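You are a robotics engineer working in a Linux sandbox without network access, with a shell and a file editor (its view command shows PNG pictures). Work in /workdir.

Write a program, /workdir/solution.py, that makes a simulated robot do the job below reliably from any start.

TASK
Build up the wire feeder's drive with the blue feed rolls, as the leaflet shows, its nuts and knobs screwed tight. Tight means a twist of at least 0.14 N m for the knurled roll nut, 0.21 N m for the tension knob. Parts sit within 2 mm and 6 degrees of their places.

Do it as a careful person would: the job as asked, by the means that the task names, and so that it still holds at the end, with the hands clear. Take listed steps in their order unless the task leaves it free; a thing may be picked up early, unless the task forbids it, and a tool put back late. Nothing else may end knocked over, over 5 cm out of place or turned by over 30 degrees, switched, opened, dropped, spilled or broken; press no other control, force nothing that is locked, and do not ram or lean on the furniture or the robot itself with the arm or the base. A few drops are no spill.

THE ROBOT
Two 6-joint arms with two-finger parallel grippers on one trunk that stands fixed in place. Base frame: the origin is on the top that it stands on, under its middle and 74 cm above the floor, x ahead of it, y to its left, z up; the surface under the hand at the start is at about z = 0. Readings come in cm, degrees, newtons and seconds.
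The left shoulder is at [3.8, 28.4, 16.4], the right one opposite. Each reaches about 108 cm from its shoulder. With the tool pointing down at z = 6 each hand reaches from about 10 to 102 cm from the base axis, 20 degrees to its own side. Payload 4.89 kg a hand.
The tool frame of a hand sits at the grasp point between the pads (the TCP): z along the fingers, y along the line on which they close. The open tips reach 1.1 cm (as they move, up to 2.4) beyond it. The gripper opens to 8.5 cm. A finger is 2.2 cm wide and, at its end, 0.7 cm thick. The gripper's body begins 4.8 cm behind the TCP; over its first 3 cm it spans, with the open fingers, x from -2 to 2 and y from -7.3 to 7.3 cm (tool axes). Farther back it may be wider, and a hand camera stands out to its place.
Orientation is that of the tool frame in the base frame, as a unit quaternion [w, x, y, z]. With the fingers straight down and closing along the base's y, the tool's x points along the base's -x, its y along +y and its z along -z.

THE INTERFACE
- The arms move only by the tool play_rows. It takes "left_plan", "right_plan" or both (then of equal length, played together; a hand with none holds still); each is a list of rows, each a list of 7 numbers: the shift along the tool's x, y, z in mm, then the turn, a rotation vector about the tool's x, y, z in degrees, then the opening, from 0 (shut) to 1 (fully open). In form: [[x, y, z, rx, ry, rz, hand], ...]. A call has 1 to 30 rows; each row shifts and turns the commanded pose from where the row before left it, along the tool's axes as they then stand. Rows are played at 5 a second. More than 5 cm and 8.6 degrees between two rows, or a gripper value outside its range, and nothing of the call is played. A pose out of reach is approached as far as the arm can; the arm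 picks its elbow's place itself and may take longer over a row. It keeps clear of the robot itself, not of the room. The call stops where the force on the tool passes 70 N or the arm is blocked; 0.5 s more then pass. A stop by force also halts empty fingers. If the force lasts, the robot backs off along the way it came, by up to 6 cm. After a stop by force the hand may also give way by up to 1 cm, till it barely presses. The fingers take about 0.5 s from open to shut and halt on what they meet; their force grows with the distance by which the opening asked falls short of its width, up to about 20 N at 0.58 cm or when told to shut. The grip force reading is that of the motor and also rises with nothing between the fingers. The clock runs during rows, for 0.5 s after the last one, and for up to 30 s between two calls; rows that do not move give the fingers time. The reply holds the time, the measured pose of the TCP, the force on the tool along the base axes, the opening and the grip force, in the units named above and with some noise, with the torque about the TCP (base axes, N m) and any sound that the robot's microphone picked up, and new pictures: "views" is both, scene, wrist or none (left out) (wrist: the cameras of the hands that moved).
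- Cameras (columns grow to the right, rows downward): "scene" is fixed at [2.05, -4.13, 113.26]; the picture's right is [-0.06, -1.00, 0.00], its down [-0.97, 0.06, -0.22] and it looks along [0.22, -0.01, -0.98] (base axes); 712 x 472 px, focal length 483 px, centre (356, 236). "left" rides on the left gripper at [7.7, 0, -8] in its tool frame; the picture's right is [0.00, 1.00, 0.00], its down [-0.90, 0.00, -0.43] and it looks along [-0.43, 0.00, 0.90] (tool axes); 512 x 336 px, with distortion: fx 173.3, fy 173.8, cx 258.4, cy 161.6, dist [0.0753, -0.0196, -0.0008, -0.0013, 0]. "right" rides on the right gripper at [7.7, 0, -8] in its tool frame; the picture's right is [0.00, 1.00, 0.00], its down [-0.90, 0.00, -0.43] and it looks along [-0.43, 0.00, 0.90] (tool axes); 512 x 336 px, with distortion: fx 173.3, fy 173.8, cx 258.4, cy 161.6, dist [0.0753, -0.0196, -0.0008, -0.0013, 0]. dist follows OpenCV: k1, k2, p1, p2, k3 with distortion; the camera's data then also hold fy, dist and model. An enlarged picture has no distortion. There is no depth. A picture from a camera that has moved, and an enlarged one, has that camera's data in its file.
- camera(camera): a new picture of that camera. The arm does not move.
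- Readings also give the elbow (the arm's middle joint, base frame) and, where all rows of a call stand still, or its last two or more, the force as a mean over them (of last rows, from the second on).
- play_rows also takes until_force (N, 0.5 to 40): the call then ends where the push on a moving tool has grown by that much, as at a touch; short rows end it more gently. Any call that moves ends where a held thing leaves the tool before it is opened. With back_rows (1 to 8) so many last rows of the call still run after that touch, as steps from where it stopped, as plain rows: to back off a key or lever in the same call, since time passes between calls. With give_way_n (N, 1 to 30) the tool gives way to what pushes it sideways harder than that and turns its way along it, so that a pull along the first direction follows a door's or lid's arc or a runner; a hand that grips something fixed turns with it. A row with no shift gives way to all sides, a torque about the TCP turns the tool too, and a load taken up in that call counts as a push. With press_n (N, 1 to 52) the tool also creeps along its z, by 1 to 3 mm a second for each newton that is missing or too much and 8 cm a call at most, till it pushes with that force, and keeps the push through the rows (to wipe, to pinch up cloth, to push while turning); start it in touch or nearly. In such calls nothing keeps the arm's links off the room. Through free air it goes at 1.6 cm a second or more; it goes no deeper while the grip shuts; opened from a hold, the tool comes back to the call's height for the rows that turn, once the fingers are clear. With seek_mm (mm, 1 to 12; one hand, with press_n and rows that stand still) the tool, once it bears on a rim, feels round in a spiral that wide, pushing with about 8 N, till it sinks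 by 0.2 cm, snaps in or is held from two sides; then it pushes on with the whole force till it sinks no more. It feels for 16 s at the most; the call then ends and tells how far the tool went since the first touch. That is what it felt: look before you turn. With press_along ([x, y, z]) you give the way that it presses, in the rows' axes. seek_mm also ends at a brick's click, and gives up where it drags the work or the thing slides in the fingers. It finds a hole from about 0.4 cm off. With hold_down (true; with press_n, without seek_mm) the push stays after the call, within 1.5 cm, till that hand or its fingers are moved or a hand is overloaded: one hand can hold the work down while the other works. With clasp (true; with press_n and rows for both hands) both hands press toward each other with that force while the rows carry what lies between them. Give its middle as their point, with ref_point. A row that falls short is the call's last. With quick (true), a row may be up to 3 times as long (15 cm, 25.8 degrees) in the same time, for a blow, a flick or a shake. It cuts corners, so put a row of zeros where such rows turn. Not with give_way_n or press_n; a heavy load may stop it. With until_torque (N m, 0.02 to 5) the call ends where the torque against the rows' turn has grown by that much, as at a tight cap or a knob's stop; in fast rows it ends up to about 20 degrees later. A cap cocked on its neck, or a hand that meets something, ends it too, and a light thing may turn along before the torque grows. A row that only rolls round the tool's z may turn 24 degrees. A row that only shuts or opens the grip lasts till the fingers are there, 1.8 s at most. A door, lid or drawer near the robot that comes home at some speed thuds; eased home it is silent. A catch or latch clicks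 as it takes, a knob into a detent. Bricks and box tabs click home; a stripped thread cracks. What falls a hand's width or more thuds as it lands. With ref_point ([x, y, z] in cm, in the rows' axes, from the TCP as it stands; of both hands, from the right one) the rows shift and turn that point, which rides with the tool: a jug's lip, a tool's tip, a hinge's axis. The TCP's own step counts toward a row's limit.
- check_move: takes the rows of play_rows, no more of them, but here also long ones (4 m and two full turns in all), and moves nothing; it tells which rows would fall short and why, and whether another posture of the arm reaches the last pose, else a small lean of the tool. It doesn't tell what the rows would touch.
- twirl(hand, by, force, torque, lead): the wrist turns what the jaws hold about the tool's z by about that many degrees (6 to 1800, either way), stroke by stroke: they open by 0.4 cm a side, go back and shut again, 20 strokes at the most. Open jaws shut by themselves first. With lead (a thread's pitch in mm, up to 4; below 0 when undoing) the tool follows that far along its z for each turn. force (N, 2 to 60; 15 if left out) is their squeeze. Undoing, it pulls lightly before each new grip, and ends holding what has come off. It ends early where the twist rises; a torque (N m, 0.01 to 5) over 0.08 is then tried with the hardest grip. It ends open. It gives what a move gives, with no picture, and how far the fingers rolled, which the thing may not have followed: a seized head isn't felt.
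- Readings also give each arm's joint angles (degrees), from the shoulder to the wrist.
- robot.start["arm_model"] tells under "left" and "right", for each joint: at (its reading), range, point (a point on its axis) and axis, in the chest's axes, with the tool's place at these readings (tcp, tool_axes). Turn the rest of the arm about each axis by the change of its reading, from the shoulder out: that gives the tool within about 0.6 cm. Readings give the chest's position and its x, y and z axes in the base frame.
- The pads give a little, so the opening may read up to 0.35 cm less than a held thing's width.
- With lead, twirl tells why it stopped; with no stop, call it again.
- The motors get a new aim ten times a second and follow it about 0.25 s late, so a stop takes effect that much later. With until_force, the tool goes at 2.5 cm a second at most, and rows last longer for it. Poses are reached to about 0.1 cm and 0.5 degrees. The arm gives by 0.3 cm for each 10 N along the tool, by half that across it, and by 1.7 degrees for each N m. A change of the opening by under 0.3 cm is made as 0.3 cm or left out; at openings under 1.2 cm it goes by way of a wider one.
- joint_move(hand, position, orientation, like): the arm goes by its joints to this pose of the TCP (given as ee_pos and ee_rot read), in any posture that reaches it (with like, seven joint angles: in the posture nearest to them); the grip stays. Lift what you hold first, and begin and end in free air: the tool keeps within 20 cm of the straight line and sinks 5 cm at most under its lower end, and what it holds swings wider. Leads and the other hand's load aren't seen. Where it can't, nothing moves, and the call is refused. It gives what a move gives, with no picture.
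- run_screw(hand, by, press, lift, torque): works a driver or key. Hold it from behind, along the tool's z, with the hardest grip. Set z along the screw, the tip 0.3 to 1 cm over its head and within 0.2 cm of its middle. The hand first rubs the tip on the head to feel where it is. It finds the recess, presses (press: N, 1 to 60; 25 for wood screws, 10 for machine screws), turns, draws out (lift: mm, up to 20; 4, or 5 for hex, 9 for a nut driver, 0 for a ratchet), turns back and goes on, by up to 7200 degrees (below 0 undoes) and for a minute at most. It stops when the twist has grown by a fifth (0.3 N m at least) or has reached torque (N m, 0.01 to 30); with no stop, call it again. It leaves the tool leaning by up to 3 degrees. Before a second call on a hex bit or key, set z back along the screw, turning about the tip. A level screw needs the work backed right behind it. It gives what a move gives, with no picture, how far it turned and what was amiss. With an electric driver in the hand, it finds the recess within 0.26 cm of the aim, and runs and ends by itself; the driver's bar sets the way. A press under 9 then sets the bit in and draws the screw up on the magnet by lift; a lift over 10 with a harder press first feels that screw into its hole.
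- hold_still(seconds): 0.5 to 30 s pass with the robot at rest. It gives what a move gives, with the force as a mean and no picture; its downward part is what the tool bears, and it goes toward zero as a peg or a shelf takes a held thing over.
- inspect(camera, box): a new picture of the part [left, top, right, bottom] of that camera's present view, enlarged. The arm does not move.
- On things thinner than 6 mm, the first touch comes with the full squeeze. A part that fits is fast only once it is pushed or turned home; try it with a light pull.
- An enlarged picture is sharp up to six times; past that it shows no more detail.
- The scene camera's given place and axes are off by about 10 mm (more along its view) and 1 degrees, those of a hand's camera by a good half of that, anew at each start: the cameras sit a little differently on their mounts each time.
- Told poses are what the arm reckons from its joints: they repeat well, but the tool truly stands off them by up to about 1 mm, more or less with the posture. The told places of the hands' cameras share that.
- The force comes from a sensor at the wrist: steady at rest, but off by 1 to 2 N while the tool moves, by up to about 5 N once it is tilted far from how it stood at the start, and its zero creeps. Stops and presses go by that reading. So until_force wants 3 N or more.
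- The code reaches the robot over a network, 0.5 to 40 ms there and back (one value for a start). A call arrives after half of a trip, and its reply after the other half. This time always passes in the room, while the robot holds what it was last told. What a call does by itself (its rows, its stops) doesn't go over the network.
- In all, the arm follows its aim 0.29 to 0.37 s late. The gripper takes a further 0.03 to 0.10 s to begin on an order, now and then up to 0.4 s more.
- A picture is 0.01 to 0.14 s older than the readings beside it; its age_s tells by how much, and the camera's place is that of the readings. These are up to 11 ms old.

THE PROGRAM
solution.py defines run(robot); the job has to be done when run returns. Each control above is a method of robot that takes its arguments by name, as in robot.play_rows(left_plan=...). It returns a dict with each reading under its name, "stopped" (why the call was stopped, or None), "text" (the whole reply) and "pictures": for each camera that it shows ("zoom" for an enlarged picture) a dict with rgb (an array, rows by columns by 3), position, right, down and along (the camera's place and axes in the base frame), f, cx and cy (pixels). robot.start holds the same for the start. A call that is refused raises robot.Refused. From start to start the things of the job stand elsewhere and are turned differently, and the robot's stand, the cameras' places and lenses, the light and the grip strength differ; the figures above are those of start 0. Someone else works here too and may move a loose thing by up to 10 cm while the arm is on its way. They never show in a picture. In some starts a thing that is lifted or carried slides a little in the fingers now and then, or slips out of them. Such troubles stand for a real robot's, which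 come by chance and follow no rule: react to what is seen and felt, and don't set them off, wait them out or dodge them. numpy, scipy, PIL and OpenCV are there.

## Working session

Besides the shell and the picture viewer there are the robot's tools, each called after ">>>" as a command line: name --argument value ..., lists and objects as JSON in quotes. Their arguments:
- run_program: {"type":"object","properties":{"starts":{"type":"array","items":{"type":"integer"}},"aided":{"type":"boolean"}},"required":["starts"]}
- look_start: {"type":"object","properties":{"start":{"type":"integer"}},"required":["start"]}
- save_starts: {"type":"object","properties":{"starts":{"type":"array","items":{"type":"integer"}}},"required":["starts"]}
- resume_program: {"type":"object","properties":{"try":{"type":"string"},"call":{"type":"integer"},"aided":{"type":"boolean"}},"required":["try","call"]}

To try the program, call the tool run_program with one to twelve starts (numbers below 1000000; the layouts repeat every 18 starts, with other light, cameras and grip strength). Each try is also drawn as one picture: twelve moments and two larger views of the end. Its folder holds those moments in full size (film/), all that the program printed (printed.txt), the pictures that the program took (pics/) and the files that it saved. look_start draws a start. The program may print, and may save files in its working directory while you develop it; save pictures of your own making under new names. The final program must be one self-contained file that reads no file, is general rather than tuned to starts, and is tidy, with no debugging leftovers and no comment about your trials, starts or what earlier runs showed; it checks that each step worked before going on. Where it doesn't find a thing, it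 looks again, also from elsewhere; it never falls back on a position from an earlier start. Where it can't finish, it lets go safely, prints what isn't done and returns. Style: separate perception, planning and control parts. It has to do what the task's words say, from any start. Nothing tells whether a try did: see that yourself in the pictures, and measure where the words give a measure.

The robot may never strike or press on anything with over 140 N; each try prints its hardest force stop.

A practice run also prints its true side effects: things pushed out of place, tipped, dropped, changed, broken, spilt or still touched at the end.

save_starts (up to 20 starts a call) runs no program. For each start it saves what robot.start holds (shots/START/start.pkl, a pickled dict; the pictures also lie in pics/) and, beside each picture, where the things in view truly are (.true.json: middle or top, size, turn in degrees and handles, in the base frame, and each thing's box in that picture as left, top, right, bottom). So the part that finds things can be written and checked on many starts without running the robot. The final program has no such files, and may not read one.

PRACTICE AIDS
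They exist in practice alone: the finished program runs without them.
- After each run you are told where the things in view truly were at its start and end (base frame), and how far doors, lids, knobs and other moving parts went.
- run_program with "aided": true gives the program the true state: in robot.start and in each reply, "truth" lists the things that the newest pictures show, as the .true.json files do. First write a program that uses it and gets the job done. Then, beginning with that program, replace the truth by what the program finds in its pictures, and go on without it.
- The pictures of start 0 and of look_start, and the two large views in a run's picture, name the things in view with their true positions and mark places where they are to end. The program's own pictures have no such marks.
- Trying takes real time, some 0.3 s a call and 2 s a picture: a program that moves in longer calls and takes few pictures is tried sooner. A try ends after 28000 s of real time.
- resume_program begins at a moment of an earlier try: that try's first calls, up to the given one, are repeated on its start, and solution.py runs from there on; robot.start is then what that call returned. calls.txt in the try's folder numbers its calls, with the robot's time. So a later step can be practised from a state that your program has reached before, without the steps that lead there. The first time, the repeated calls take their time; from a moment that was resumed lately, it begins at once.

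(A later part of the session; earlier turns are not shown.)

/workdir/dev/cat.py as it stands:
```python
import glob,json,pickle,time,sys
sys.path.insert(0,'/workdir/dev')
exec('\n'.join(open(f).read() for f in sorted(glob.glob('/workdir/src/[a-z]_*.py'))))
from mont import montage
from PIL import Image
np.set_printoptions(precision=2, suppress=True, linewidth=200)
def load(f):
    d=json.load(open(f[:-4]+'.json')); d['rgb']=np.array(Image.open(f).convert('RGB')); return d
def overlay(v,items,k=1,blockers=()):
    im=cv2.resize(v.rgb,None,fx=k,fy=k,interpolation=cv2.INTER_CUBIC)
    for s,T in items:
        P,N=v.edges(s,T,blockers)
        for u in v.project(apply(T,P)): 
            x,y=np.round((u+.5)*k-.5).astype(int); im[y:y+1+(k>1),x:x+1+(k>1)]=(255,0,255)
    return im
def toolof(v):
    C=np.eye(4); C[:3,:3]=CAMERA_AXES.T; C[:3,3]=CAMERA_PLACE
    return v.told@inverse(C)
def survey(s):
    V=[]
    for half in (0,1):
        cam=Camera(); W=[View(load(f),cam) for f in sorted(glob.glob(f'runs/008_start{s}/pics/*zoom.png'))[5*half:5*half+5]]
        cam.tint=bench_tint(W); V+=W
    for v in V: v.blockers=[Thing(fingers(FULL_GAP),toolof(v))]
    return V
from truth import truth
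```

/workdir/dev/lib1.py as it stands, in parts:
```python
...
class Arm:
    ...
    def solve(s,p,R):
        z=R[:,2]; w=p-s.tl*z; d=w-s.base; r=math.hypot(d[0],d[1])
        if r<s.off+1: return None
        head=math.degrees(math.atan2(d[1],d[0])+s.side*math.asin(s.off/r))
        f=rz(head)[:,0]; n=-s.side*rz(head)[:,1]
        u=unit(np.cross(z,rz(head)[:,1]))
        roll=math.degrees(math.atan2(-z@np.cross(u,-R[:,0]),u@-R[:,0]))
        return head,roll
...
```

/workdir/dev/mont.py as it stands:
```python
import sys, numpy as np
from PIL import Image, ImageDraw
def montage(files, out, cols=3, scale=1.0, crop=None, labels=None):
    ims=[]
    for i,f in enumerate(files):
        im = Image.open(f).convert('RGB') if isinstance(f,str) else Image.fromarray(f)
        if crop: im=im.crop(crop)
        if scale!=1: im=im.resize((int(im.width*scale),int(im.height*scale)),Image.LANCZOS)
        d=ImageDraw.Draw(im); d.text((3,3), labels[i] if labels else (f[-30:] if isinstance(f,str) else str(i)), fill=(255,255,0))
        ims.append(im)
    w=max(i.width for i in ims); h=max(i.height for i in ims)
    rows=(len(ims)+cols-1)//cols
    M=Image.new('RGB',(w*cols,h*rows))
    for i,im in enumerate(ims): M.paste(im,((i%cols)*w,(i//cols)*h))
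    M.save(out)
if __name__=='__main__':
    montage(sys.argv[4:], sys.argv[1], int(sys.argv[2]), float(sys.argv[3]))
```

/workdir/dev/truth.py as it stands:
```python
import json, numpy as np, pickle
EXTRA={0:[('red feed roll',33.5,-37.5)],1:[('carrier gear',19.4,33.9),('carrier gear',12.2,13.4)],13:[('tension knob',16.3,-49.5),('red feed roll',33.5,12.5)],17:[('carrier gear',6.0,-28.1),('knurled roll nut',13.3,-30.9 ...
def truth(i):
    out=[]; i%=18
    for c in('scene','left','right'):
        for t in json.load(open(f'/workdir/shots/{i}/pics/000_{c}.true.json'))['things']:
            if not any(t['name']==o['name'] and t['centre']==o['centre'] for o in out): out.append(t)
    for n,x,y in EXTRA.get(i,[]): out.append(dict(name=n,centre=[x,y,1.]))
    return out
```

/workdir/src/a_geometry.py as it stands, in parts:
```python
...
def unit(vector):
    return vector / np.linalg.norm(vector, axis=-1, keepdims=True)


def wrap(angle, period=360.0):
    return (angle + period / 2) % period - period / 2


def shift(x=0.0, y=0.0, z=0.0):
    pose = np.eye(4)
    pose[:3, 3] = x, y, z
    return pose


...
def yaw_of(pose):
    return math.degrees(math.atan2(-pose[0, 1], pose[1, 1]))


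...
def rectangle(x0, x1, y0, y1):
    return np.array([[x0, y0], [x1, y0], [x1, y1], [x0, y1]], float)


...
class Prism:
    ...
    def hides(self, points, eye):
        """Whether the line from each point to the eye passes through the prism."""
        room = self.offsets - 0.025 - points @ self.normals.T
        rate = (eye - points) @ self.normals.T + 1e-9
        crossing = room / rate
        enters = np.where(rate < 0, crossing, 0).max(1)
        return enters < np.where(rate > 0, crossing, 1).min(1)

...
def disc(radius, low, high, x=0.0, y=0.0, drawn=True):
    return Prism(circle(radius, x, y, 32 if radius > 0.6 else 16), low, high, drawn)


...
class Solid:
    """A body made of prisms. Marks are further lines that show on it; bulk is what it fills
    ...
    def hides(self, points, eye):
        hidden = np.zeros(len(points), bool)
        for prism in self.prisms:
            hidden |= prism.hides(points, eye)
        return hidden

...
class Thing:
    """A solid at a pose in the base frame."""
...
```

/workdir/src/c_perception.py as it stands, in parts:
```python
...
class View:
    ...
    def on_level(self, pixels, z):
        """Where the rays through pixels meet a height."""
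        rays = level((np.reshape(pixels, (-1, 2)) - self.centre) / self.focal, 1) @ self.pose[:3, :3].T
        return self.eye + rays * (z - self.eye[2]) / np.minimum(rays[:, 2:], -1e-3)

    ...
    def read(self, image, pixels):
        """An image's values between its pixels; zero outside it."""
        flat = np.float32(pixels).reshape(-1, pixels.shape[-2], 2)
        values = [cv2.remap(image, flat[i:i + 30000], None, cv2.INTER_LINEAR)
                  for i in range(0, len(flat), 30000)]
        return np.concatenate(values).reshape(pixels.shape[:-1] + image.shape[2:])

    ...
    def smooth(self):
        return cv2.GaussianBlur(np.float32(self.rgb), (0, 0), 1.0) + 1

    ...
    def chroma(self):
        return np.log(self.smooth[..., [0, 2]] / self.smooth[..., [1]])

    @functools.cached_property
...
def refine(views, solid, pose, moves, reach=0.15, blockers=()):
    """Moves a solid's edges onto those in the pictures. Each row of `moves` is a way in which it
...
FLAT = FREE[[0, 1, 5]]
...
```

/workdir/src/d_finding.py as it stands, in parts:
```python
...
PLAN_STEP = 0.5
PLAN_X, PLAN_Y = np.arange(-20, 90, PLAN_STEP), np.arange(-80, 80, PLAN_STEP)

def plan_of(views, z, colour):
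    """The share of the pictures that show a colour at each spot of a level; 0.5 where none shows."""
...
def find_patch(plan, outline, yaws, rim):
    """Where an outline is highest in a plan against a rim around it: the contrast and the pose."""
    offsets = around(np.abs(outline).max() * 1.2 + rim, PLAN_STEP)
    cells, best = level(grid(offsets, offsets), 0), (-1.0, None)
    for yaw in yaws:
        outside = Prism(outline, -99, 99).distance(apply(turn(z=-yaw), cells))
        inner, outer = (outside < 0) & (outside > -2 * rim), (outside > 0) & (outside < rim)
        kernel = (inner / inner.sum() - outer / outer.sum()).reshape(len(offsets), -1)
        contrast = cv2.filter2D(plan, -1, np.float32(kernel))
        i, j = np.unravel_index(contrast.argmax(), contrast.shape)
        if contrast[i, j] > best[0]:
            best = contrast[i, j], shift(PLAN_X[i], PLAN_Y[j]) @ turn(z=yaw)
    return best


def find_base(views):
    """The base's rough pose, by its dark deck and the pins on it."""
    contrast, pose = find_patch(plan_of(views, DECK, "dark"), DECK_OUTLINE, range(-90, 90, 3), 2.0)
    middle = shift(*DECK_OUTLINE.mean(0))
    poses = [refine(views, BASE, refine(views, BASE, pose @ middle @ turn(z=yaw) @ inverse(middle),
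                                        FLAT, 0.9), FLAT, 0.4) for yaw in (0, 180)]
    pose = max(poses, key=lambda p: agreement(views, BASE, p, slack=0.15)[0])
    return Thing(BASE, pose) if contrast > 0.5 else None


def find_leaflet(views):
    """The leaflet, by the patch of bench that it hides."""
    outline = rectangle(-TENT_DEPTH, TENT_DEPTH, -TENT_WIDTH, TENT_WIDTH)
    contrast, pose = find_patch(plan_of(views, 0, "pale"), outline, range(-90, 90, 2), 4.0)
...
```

View /workdir/out/a.png

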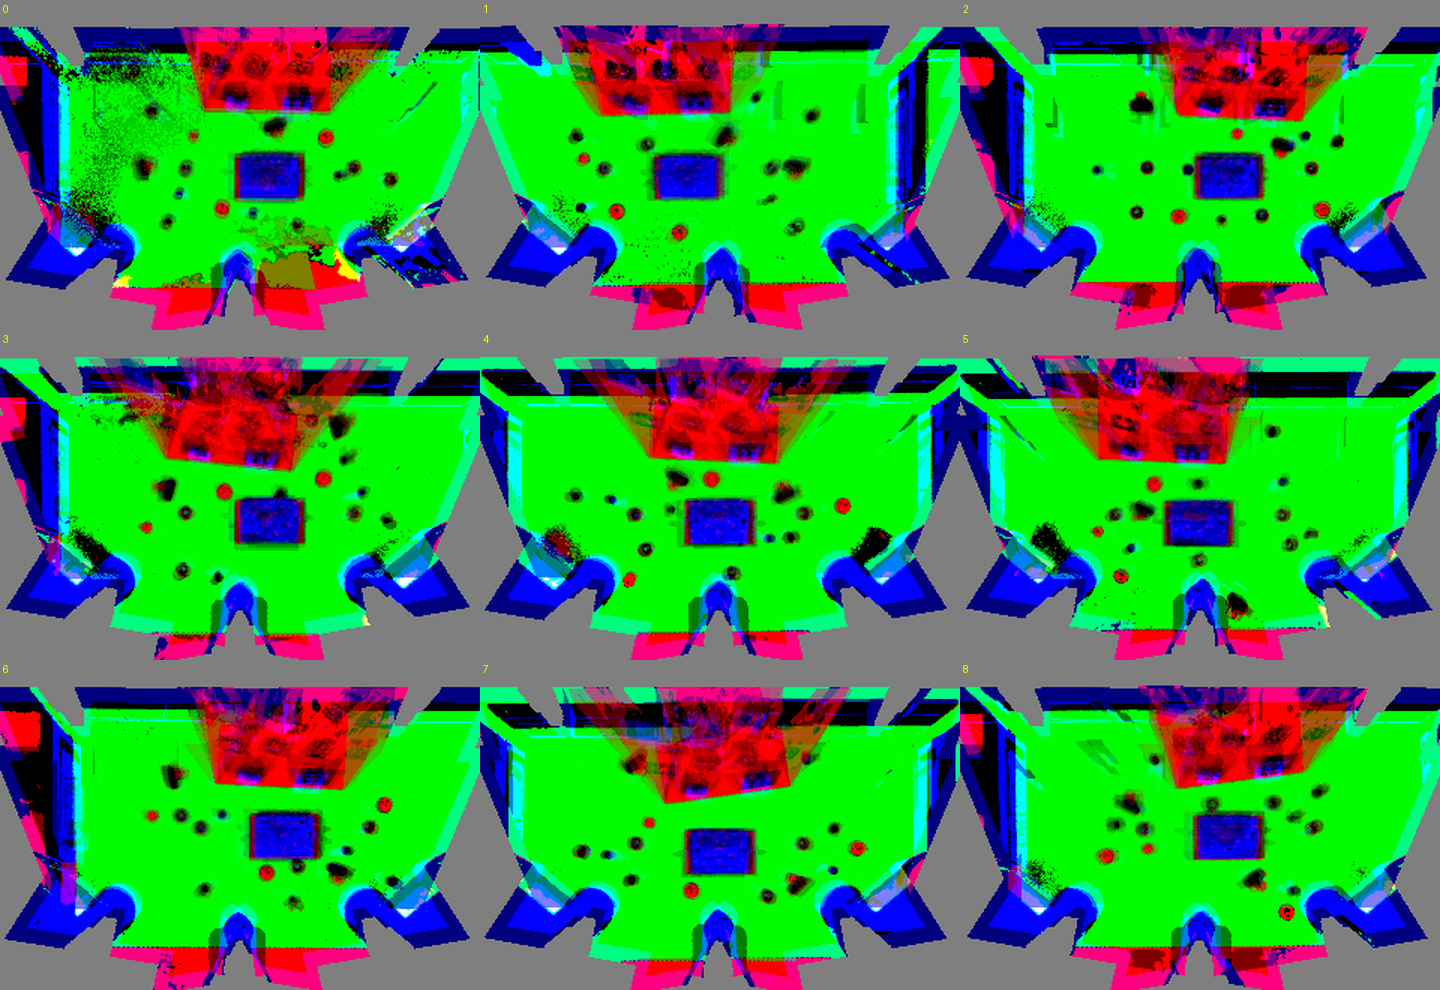

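```bash
cd /workdir; python3 - <<'EOF'
import re
p='src/d_finding.py'; s=open(p).read()
s=s.replace("np.arange(-20, 90, PLAN_STEP), np.arange(-80, 80, PLAN_STEP)","np.arange(-6, 82, PLAN_STEP), np.arange(-58, 58, PLAN_STEP)")
s=s.replace('''        contrast = cv2.filter2D(plan, -1, np.float32(kernel))
''','''        contrast = cv2.filter2D(plan, -1, np.float32(kernel)) * (PLAN_X > 15)[:, None]
''')
a=s.index('def find_base'); 
s=s[:a]+'''def find_base(views):
    """The base's rough pose, by its dark deck. Which way round it stands is left open."""
    contrast, pose = find_patch(plan_of(views, DECK, "dark"), DECK_OUTLINE, range(-90, 90, 2), 2.0)
    return Thing(BASE, pose) if contrast > 0.25 else None


def find_leaflet(views):
    """The leaflet, by the patch of bench that it hides."""
    outline = rectangle(-TENT_DEPTH, TENT_DEPTH, -TENT_WIDTH, TENT_WIDTH)
    plan = plan_of(views, 0, "pale").clip(0, 0.3) + 1 - plan_of(views, 0, "bench")
    contrast, pose = find_patch(plan, outline, range(-60, 61, 2), 3.0)
    return Thing(TENT, pose @ TENT_UPRIGHT) if contrast > 0.25 else None
'''
open(p,'w').write(s)
p='src/c_perception.py'; s=open(p).read()
s=s.replace('''        return np.log(self.smooth[..., [0, 2]] / self.smooth[..., [1]])
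''','''        image = cv2.GaussianBlur(self.smooth, (0, 0), 1.2)
        return np.log(image[..., [0, 2]] / image[..., [1]])
''')
open(p,'w').write(s)
EOF
cat > dev/t2.py <<'EOF'
from cat import *
ims=[]
for s in (0,1,3,4,8,9,13,16,17):
    V=survey(s); t=time.time(); b=find_base(V); t1=time.time(); l=find_leaflet(V); L=[x for x in truth(s) if 'leaf' in x['name']][0]
    c=find_patch(plan_of(V, DECK, "dark"), DECK_OUTLINE, range(-90, 90, 2), 2.0)[0]
    e=lambda p:(p[:2,3]-L['centre'][:2],round(wrap(math.degrees(math.atan2(p[1,0],p[0,0]))-L['yaw']-90,180),1))
    p=l.pose
    for r in(2,1): p=refine(V,TENT,p,FLAT*[3,3,1,1,1,.3],r)
    print(s,b.pose[:2,3],'%.1f %.2f'%(yaw_of(b.pose),c),'%.1f %.1f'%(t1-t,time.time()-t1),e(l.pose),e(p))
EOF
python3 dev/t2.py
```

```text
0 [ 29.5 -10. ] -0.0 0.55 0.3 0.7 (array([-0.2,  0.2]), 1.0) (array([ 0.81, -0.31]), -0.4)
1 [29. 11.] -0.0 0.66 0.3 0.6 (array([ 20. , -45.7]), -1.0) (array([ 21.2 , -45.77]), -0.4)
3 [29.  -9.5] -0.0 0.60 0.3 0.6 (array([21.1, 45.2]), 3.0) (array([21.24, 45.36]), 3.0)
4 [ 24.5 -10. ] -0.0 0.56 0.3 0.6 (array([0. , 0.1]), 0.0) (array([0.69, 0.02]), 0.9)
8 [24.  0.] -0.0 0.67 0.3 0.7 (array([-0.2,  0. ]), 1.0) (array([0.24, 0.23]), 1.4)
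9 [24.5  0. ] -4.0 0.50 0.3 0.7 (array([-0.5, -0.2]), 0.0) (array([-0.32,  0.53]), -0.6)
13 [ 29. -15.] -0.0 0.70 0.3 0.7 (array([ 0.3, -0.4]), 1.0) (array([ 0.52, -0.23]), 0.2)
16 [24.  0.] -0.0 0.65 0.3 0.7 (array([-0.4, -0.3]), 0.0) (array([-0.07, -0.21]), 0.3)
17 [29.  -9.5] -0.0 0.64 0.3 0.7 (array([-0.5,  2.4]), 1.0) (array([0.51, 0.84]), 1.3)
```

```bash
cd /workdir
cat > dev/t3.py <<'EOF'
from cat import *
V=survey(4); ims=[]
MAST=Solid([disc(4.6,0,1.5,2,0),disc(2.5,0,40,2,0)],pitch=.7)
COL=Solid([disc(7.5,0,2),disc(6,0,23)],pitch=.7)
for i in (4,9,8):
    ims.append(overlay(V[i],[(MAST,np.eye(4)),(COL,shift(6,42)),(COL,shift(6,-42))],2))
V=survey(9)
ims.append(overlay(V[9],[(MAST,np.eye(4)),(COL,shift(6,42)),(COL,shift(6,-42))],2))
montage(ims,'out/a.png',2,.8)
EOF
python3 dev/t3.py; grep -n "check_move\|fall short" -r runs/*/printed.txt | head -3 | cut -c1-600; grep -rh "STOP\|stopped\|>>" runs/0[12]*/printed.txt | cut -c1-260 | sed 's/[0-9.-]\+/N/g' | sort | uniq -c | sort -rn | head -14
```

```text
runs/005_start0/printed.txt:1:{'stopped': None, 'text': "left hand would fall short: row 1 (row 1: the arm would meet the robot's body; short by 3.1 cm and 0.0 degrees; no clear posture reaches the last pose from here; it does with the tool turned by [11.0, 11.0, 0.0] degrees about the base axes)", 'left hand would fall short': "row 1 (row 1: the arm would meet the robot's body; short by 3.1 cm and 0.0 degrees; no clear posture reaches the last pose from here; it does with the tool turned by [11.0, 11.0, 0.0] degrees about the base axes)", 'truth': [{'name': 'drive pinion', 'centre': [44.5, 15
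runs/005_start0/printed.txt:2:left hand would fall short: row 1 (row 1: the arm would meet the robot's body; short by 2.5 cm and 5.0 degrees; no clear posture reaches the last pose from here; it does with the tool turned by [0.0, 15.0, 0.0] degrees about the base axes)
runs/015_start0/printed.txt:21:right hand would fall short: row 1 (row 1: the arm would meet the robot's body; short by 0.4 cm and 0.0 degrees; no clear posture reaches the last pose from here; it does with the tool turned by [-11.0, 11.0, 0.0] degrees about the base axes)
      4    >> left hand out of reach, approached as far as the arm can: row N (row N: the arm would meet the robot's body; short by N cm and N degrees)
      4    >> fingers rolled: N | strokes: N
      3 N N dt N [N N N] [N  N N] (N, N) N stopped in row N (left hand): the held thing left the tool; 
      3  down     N [ N N  N] N F [N, N, N] M [N, N, N] g N stopped in row N (left hand): the force on the tool changed by as much as was asked; the commanded pose now li
      3  down     N [ N N   N] N F [N, N, N] M [N, N, N] g N stopped in row N (left hand): the force on the tool changed by as much as was asked; the commanded pose now l
      3    >> fingers rolled: N | strokes: N | stopped: the twist at the wrist rose to the torque asked for
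      2 N N dt N [N N N] [ N N N] (N, N) N stopped in row N (left hand): the held thing left the tool; 
      2  down     N [ N N  N] N F [N, N, N] M [N, N, N] g N stopped in row N (right hand): the force on the tool changed by as much as was asked; the commanded pose now l
      1 turn N N [N N N] N F [N, N, N] M [N, N, N] g N stopped in row N (left hand): the torque grew by the amount asked; the commanded pose is now the measured one
      1 turn N N [ N N  N] N F [N, N, N] M [N, N, N] g N stopped in row N (left hand): the torque grew by the amount asked; the commanded pose is now the measured one
      1 turn      N [ N N   N] N F [N, N, N] M [N, N, N] g N stopped in row N (right hand): the torque grew by the amount asked; the commanded pose is now the measured one
      1 N N dt N [N N N] [N N N] (N, N) N stopped in row N (left hand): the held thing left the tool; 
      1 N N dt N [N N N] [N  N N ] (N, N) N stopped in row N (left hand): the held thing left the tool; 
      1 N N dt N [N N  N] [N N N] (N, N) N stopped in row N (left hand): the held thing left the tool; 
```

View /workdir/out/a.png

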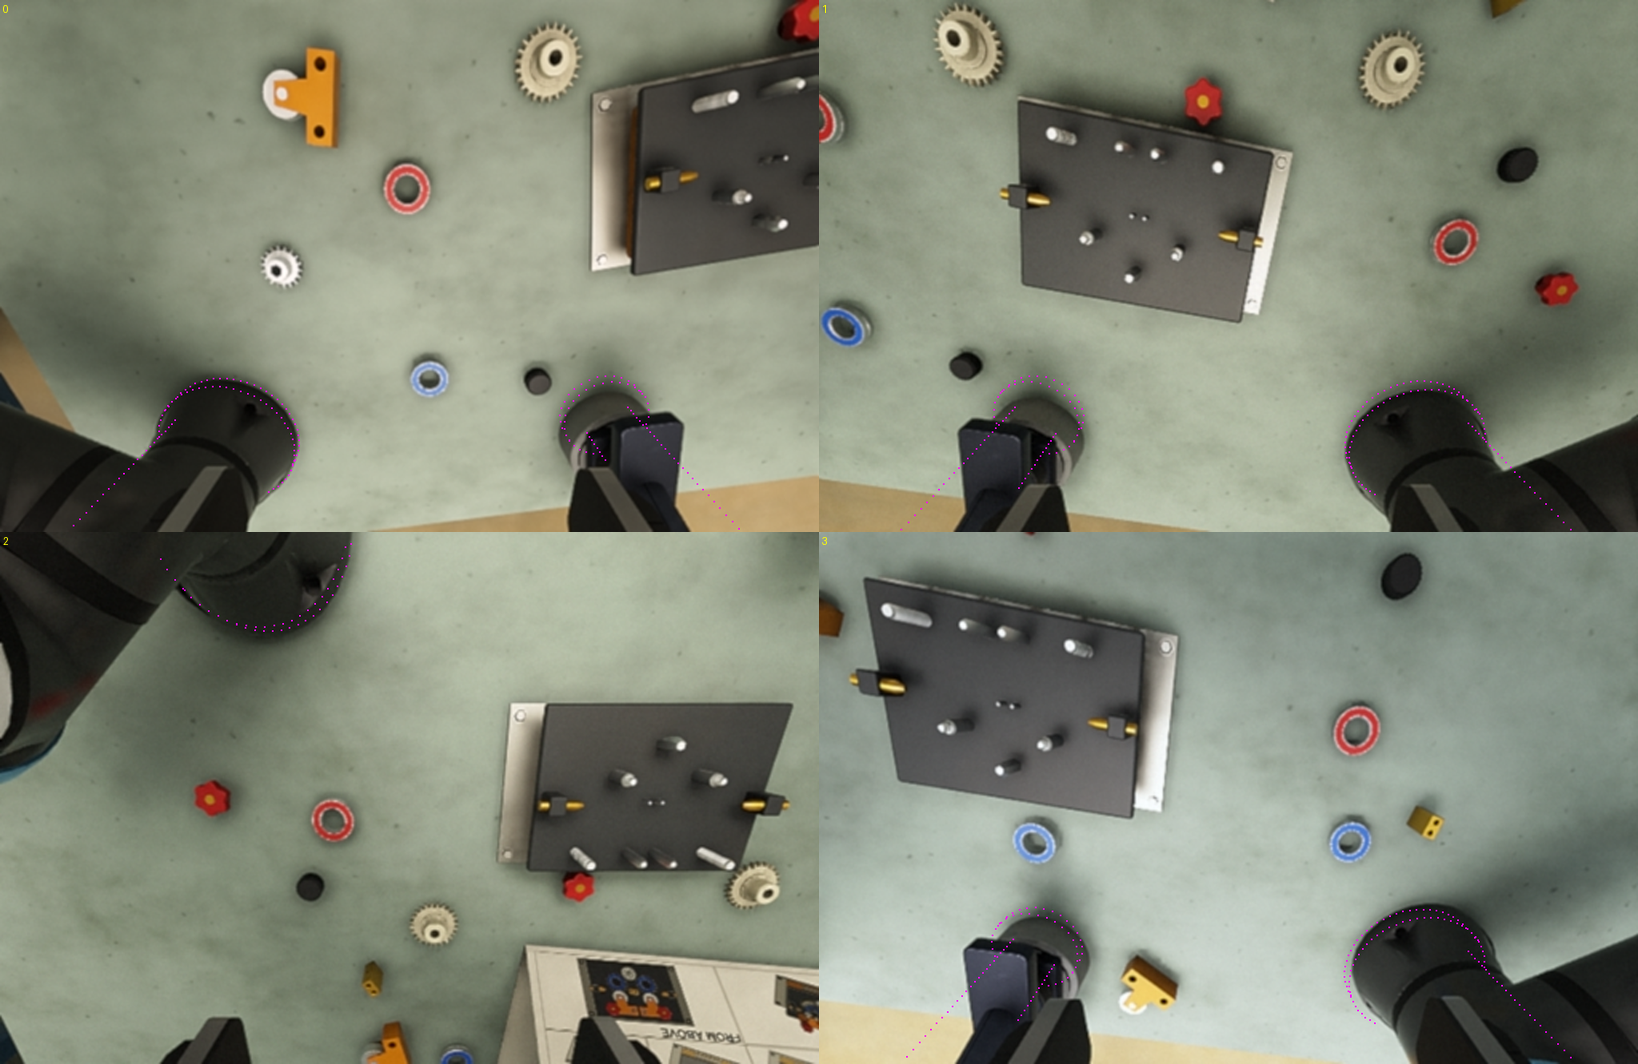

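```bash
cd /workdir; cat dev/e6.py | head -60; cat runs/020_start0/printed.txt | cut -c1-150 | head -70
```

```text
def run(robot):
    b=Bot(robot)
    for h in('left','right'):
        p,R=b.pose(h); b.go(h,(np.r_[p[:2],max(p[2],36)],R))
    for h,o,s in(('right','left',-1),('left','right',1)):
        b.park(o,140)
        if h=='left': b.park(h,10)
        for x,y,yaw in((46,s*33,0),(46,s*2,0),(28,-s*2,0),(27,-s*30,0),(22,-s*18,-s*170)):
            b.go(h,([x,y,34],tool(yaw))); b.st(h)
            robot.inspect(camera=h,box=[85,0,427,224])
        b.go(h,([40,s*10,36],tool(0)))
turn 143  139 [29.   -6.59 11.11] -143.7 F [-3.0, -0.2, 4.7] M [0.21, -0.28, 0.04] g 2.57 
pull      141 [29.   -6.59 11.11] -143.7 F [-1.3, 2.1, -1.7] M [0.11, -0.33, 0.03] g 2.57 
[('knurle', [29.0, -6.6, 9.1], 177.0, 0)]
turn 383  154 [29.07 -6.58 11.01] -144.3 F [-1.3, 1.5, -0.7] M [0.2, -0.27, 0.04] g 2.57 
turn 623  165 [29.04 -6.59 11.02] -144.1 F [-1.3, 1.7, -0.1] M [0.29, -0.21, 0.02] g 2.57 
turn 864  175 [29.02 -6.59 11.05] -144.3 F [0.4, 2.4, -0.9] M [0.15, -0.37, 0.01] g 2.52 
[('knurle', [29.0, -6.6, 8.9], 173.0, 0)]
turn 1104 186 [29.07 -6.58 10.94] -144.1 F [-0.7, 2.0, 0.2] M [0.11, -0.2, 0.02] g 2.52 
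turn 1344 197 [29.04 -6.6  10.95] -144.1 F [0.6, 3.8, 0.5] M [-0.02, -0.31, 0.01] g 2.52 
turn 1584 208 [29.06 -6.57 10.81] -144.1 F [1.2, 2.5, 0.1] M [-0.02, -0.44, 0.04] g 2.52 
[('knurle', [29.0, -6.6, 8.7], 171.0, 0)]
turn 1824 219 [29.05 -6.6  10.73] -143.8 F [2.5, 2.0, -0.2] M [0.05, -0.17, 0.04] g 2.52 
turn 2064 231 [29.09 -6.58 10.77] -144.0 F [2.0, 2.3, -0.1] M [0.07, -0.22, -0.01] g 2.52 
turn 2139 239 [28.97 -6.64 10.66] 20.7 F [-0.7, -0.3, -0.4] M [0.13, -0.17, -0.15] g 2.52 stopped in row 8 (left hand): the torque grew by the amount 
21.0 -0.11; 18.2 0.12; 15.1 0.09; 12.5 0.19; 9.6 0.22; 6.3 0.17; 3.4 0.23; 0.5 0.2; -2.7 0.14; -5.6 0.18; -8.5 0.16; -11.7 0.11; 
[('brass ', [31.0, -10.0, 7.0], -90.0, 0), ('knurle', [29.0, -6.6, 8.6], -39.0, 0)]
gripped   274 [36.42 31.99  3.27] 11.0 F [-0.8, -0.5, 0.2] M [0.07, -0.21, 0.01] g 2.01 
lifted    276 [36.4  31.97 13.29] 11.0 F [-1.3, -0.4, -2.8] M [0.09, -0.22, 0.0] g 2.01 
   err [0.42 0.17 0.2 ]
 down     287 [ 35.53 -16.08   8.28] -89.8 F [-1.5, -0.7, -1.4] M [0.05, -0.22, 0.02] g 2.01 stopped in row 24 (left hand): the force on the tool chan
foot 5.01
press     289 [ 35.54 -16.1    8.27] -89.8 F [-3.3, 1.9, 9.5] M [0.16, -0.16, 0.02] g 2.01 
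foot 5.0
[('pressu', [33.8, -13.4, 6.5], -90.0, 0)]
gripped   299 [ 15.1  -18.94   3.19] -84.8 F [-2.1, -0.4, 0.3] M [0.05, -0.3, 0.03] g 2.87 
lifted    302 [ 15.08 -18.85  13.21] -84.8 F [-1.7, 0.0, -0.1] M [0.0, -0.24, -0.01] g 2.87 
   err [-0.17  0.37 -0.1 ]
 down     310 [ 35.52 -15.61  11.93] 90.3 F [-2.0, -0.6, 0.1] M [0.16, -0.29, 0.02] g 2.87 stopped in row 6 (left hand): the force on the tool changed
foot 8.74
press     312 [ 35.53 -15.61  11.93] 90.3 F [-2.8, 3.8, 5.3] M [0.18, -0.25, 0.02] g 2.87 
foot 8.74
turn 240  316 [ 35.48 -15.62  11.86] -150.1 F [-1.7, 0.7, 3.8] M [0.03, -0.15, 0.03] g 2.84 
pull      319 [ 35.48 -15.62  11.86] -149.9 F [-1.1, -0.2, -5.2] M [0.0, -0.2, -0.02] g 2.84 
[('knurle', [29.0, -6.6, 8.6], -39.0, 0), ('tensio', [35.5, -15.6, 9.9], -150.0, 0)]
turn 480  330 [ 35.61 -15.57  11.84] -150.0 F [0.2, 2.0, -0.2] M [-0.01, -0.55, 0.04] g 2.84 
turn 720  341 [ 35.54 -15.59  11.83] -150.1 F [-1.3, 3.5, 0.6] M [0.0, -0.18, 0.04] g 2.87 
turn 960  352 [ 35.55 -15.61  11.71] -150.1 F [-1.2, 2.6, -0.2] M [-0.02, -0.19, 0.04] g 2.87 
[('knurle', [29.0, -6.6, 8.6], -39.0, 0), ('tensio', [35.5, -15.6, 9.7], -150.0, 0)]
turn 1200 364 [ 35.5  -15.59  11.64] -150.0 F [0.1, -1.2, -3.0] M [0.11, -0.07, -0.01] g 2.84 
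turn 1428 376 [ 35.5  -15.6   11.69] -138.1 F [-1.0, -0.3, 0.2] M [0.08, -0.17, 0.03] g 2.87 
turn 1680 389 [ 35.52 -15.61  11.58] -149.9 F [-1.5, 0.1, 0.3] M [0.0, -0.25, 0.04] g 2.87 
[('knurle', [29.0, -6.6, 8.6], -39.0, 0), ('tensio', [35.5, -15.6, 9.4], -150.0, 0)]
turn 1920 400 [ 35.52 -15.6   11.46] -150.0 F [-0.5, 4.5, -0.1] M [-0.1, -0.11, 0.04] g 2.87 
turn 2148 411 [ 35.57 -15.54  11.47] -138.1 F [-1.3, 2.3, 0.0] M [0.06, -0.31, 0.03] g 2.87 
turn 2162 418 [ 35.51 -15.68  11.44] 87.9 F [-1.4, -0.7, -0.2] M [0.04, -0.17, -0.08] g 2.87 stopped in row 3 (left hand): the torque grew by the amou
88.1 -0.02; 85.4 0.05; 82.3 0.08; 79.3 0.09; 76.4 0.1; 73.4 0.1; 70.6 0.11; 67.4 0.21; 64.7 0.23; 61.5 0.25; 58.9 0.27; 55.9 0.28; 
[('brass ', [31.0, -10.0, 7.0], -90.0, 0), ('knurle', [29.0, -6.6, 8.6], -39.0, 0), ('tensio', [35.5, -15.6, 9.2], 59.0, 0)]
```

```bash
cd /workdir; cat > dev/t3.py <<'EOF'
from cat import *
V=survey(4)
def tri(obs):
    A=np.zeros((3,3)); b=np.zeros(3)
    for v,u in obs:
        d=unit(v.on_level(np.array(u)/1.6,0)[0]-v.eye); M=np.eye(3)-np.outer(d,d); A+=M; b+=M@v.eye
    return np.linalg.solve(A,b)
print(tri([(V[4],(627,421)),(V[9],(962-819,421))]),tri([(V[4],(680,413)),(V[9],(1022-819,428))]))
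print(V[4].on_level(np.array([[606,393],[560,435]])/1.6,0),V[9].on_level(np.array([[1040-819,396],[1082-819,435]])/1.6,0))
EOF
python3 dev/t3.py; python3 -c "
import pickle; s=pickle.load(open('shots/0/start.pkl','rb')); print(s.keys()); print(s['arm_model']['left']); print(s['pictures']['left'].keys())"
```

```text
[ 7.6   2.03 11.06] [ 7.35 -2.61 10.55]
[[ 4.35 -0.63 -0.  ]
 [-0.35  4.52  0.  ]] [[ 4.06  0.11  0.  ]
 [-0.26 -4.61  0.  ]]
dict_keys(['stopped', 'text', 'time_s', 'left_ee_pos', 'left_ee_rot', 'left_contact_force', 'left_moment', 'left_finger_gap', 'left_gripper_force', 'left_joint angles', 'left_elbow', 'right_ee_pos', 'right_ee_rot', 'right_contact_force', 'right_moment', 'right_finger_gap', 'right_gripper_force', 'right_joint angles', 'right_elbow', 'chest position', 'chest axes', 'pictures', 'arm_model'])
{'at': [9.3, -0.42, 0.0, 92.2, 91.82, 90.0, 9.33], 'range': [[-170.0, 170.0], [-95.0, 112.0], [0.0, 0.0], [2.0, 164.0], [-66.0, 273.0], [-170.0, 170.0], [-175.0, 175.0]], 'point': [[6.0, 42.0, 0.0], [3.77, 28.38, 0.0], [3.77, 28.38, 0.0], [5.58, 41.36, 42.5], [44.25, 35.03, 41.28], [42.19, 22.49, 41.28], [52.07, 20.88, 31.29]], 'axis': [[0.0, 0.0, -1.0], [0.1616, 0.9869, 0.0], [0.0, 0.0, 0.0], [0.1616, 0.9869, 0.0], [-0.1616, -0.9869, 0.0], [0.9869, -0.1616, 0.0006], [-0.0006, 0.0001, 1.0]], 'slides': [False, False, False, False, False, False, False], 'tcp': [52.08, 20.87, 17.09], 'tool_axes': [[-1.0, -0.0004, -0.0006], [-0.0004, 1.0, -0.0001], [0.0006, -0.0001, -1.0]]}
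dict_keys(['position', 'right', 'down', 'along', 'f', 'cx', 'cy', 'fy', 'dist', 'model', 'age_s', 'rgb'])
```

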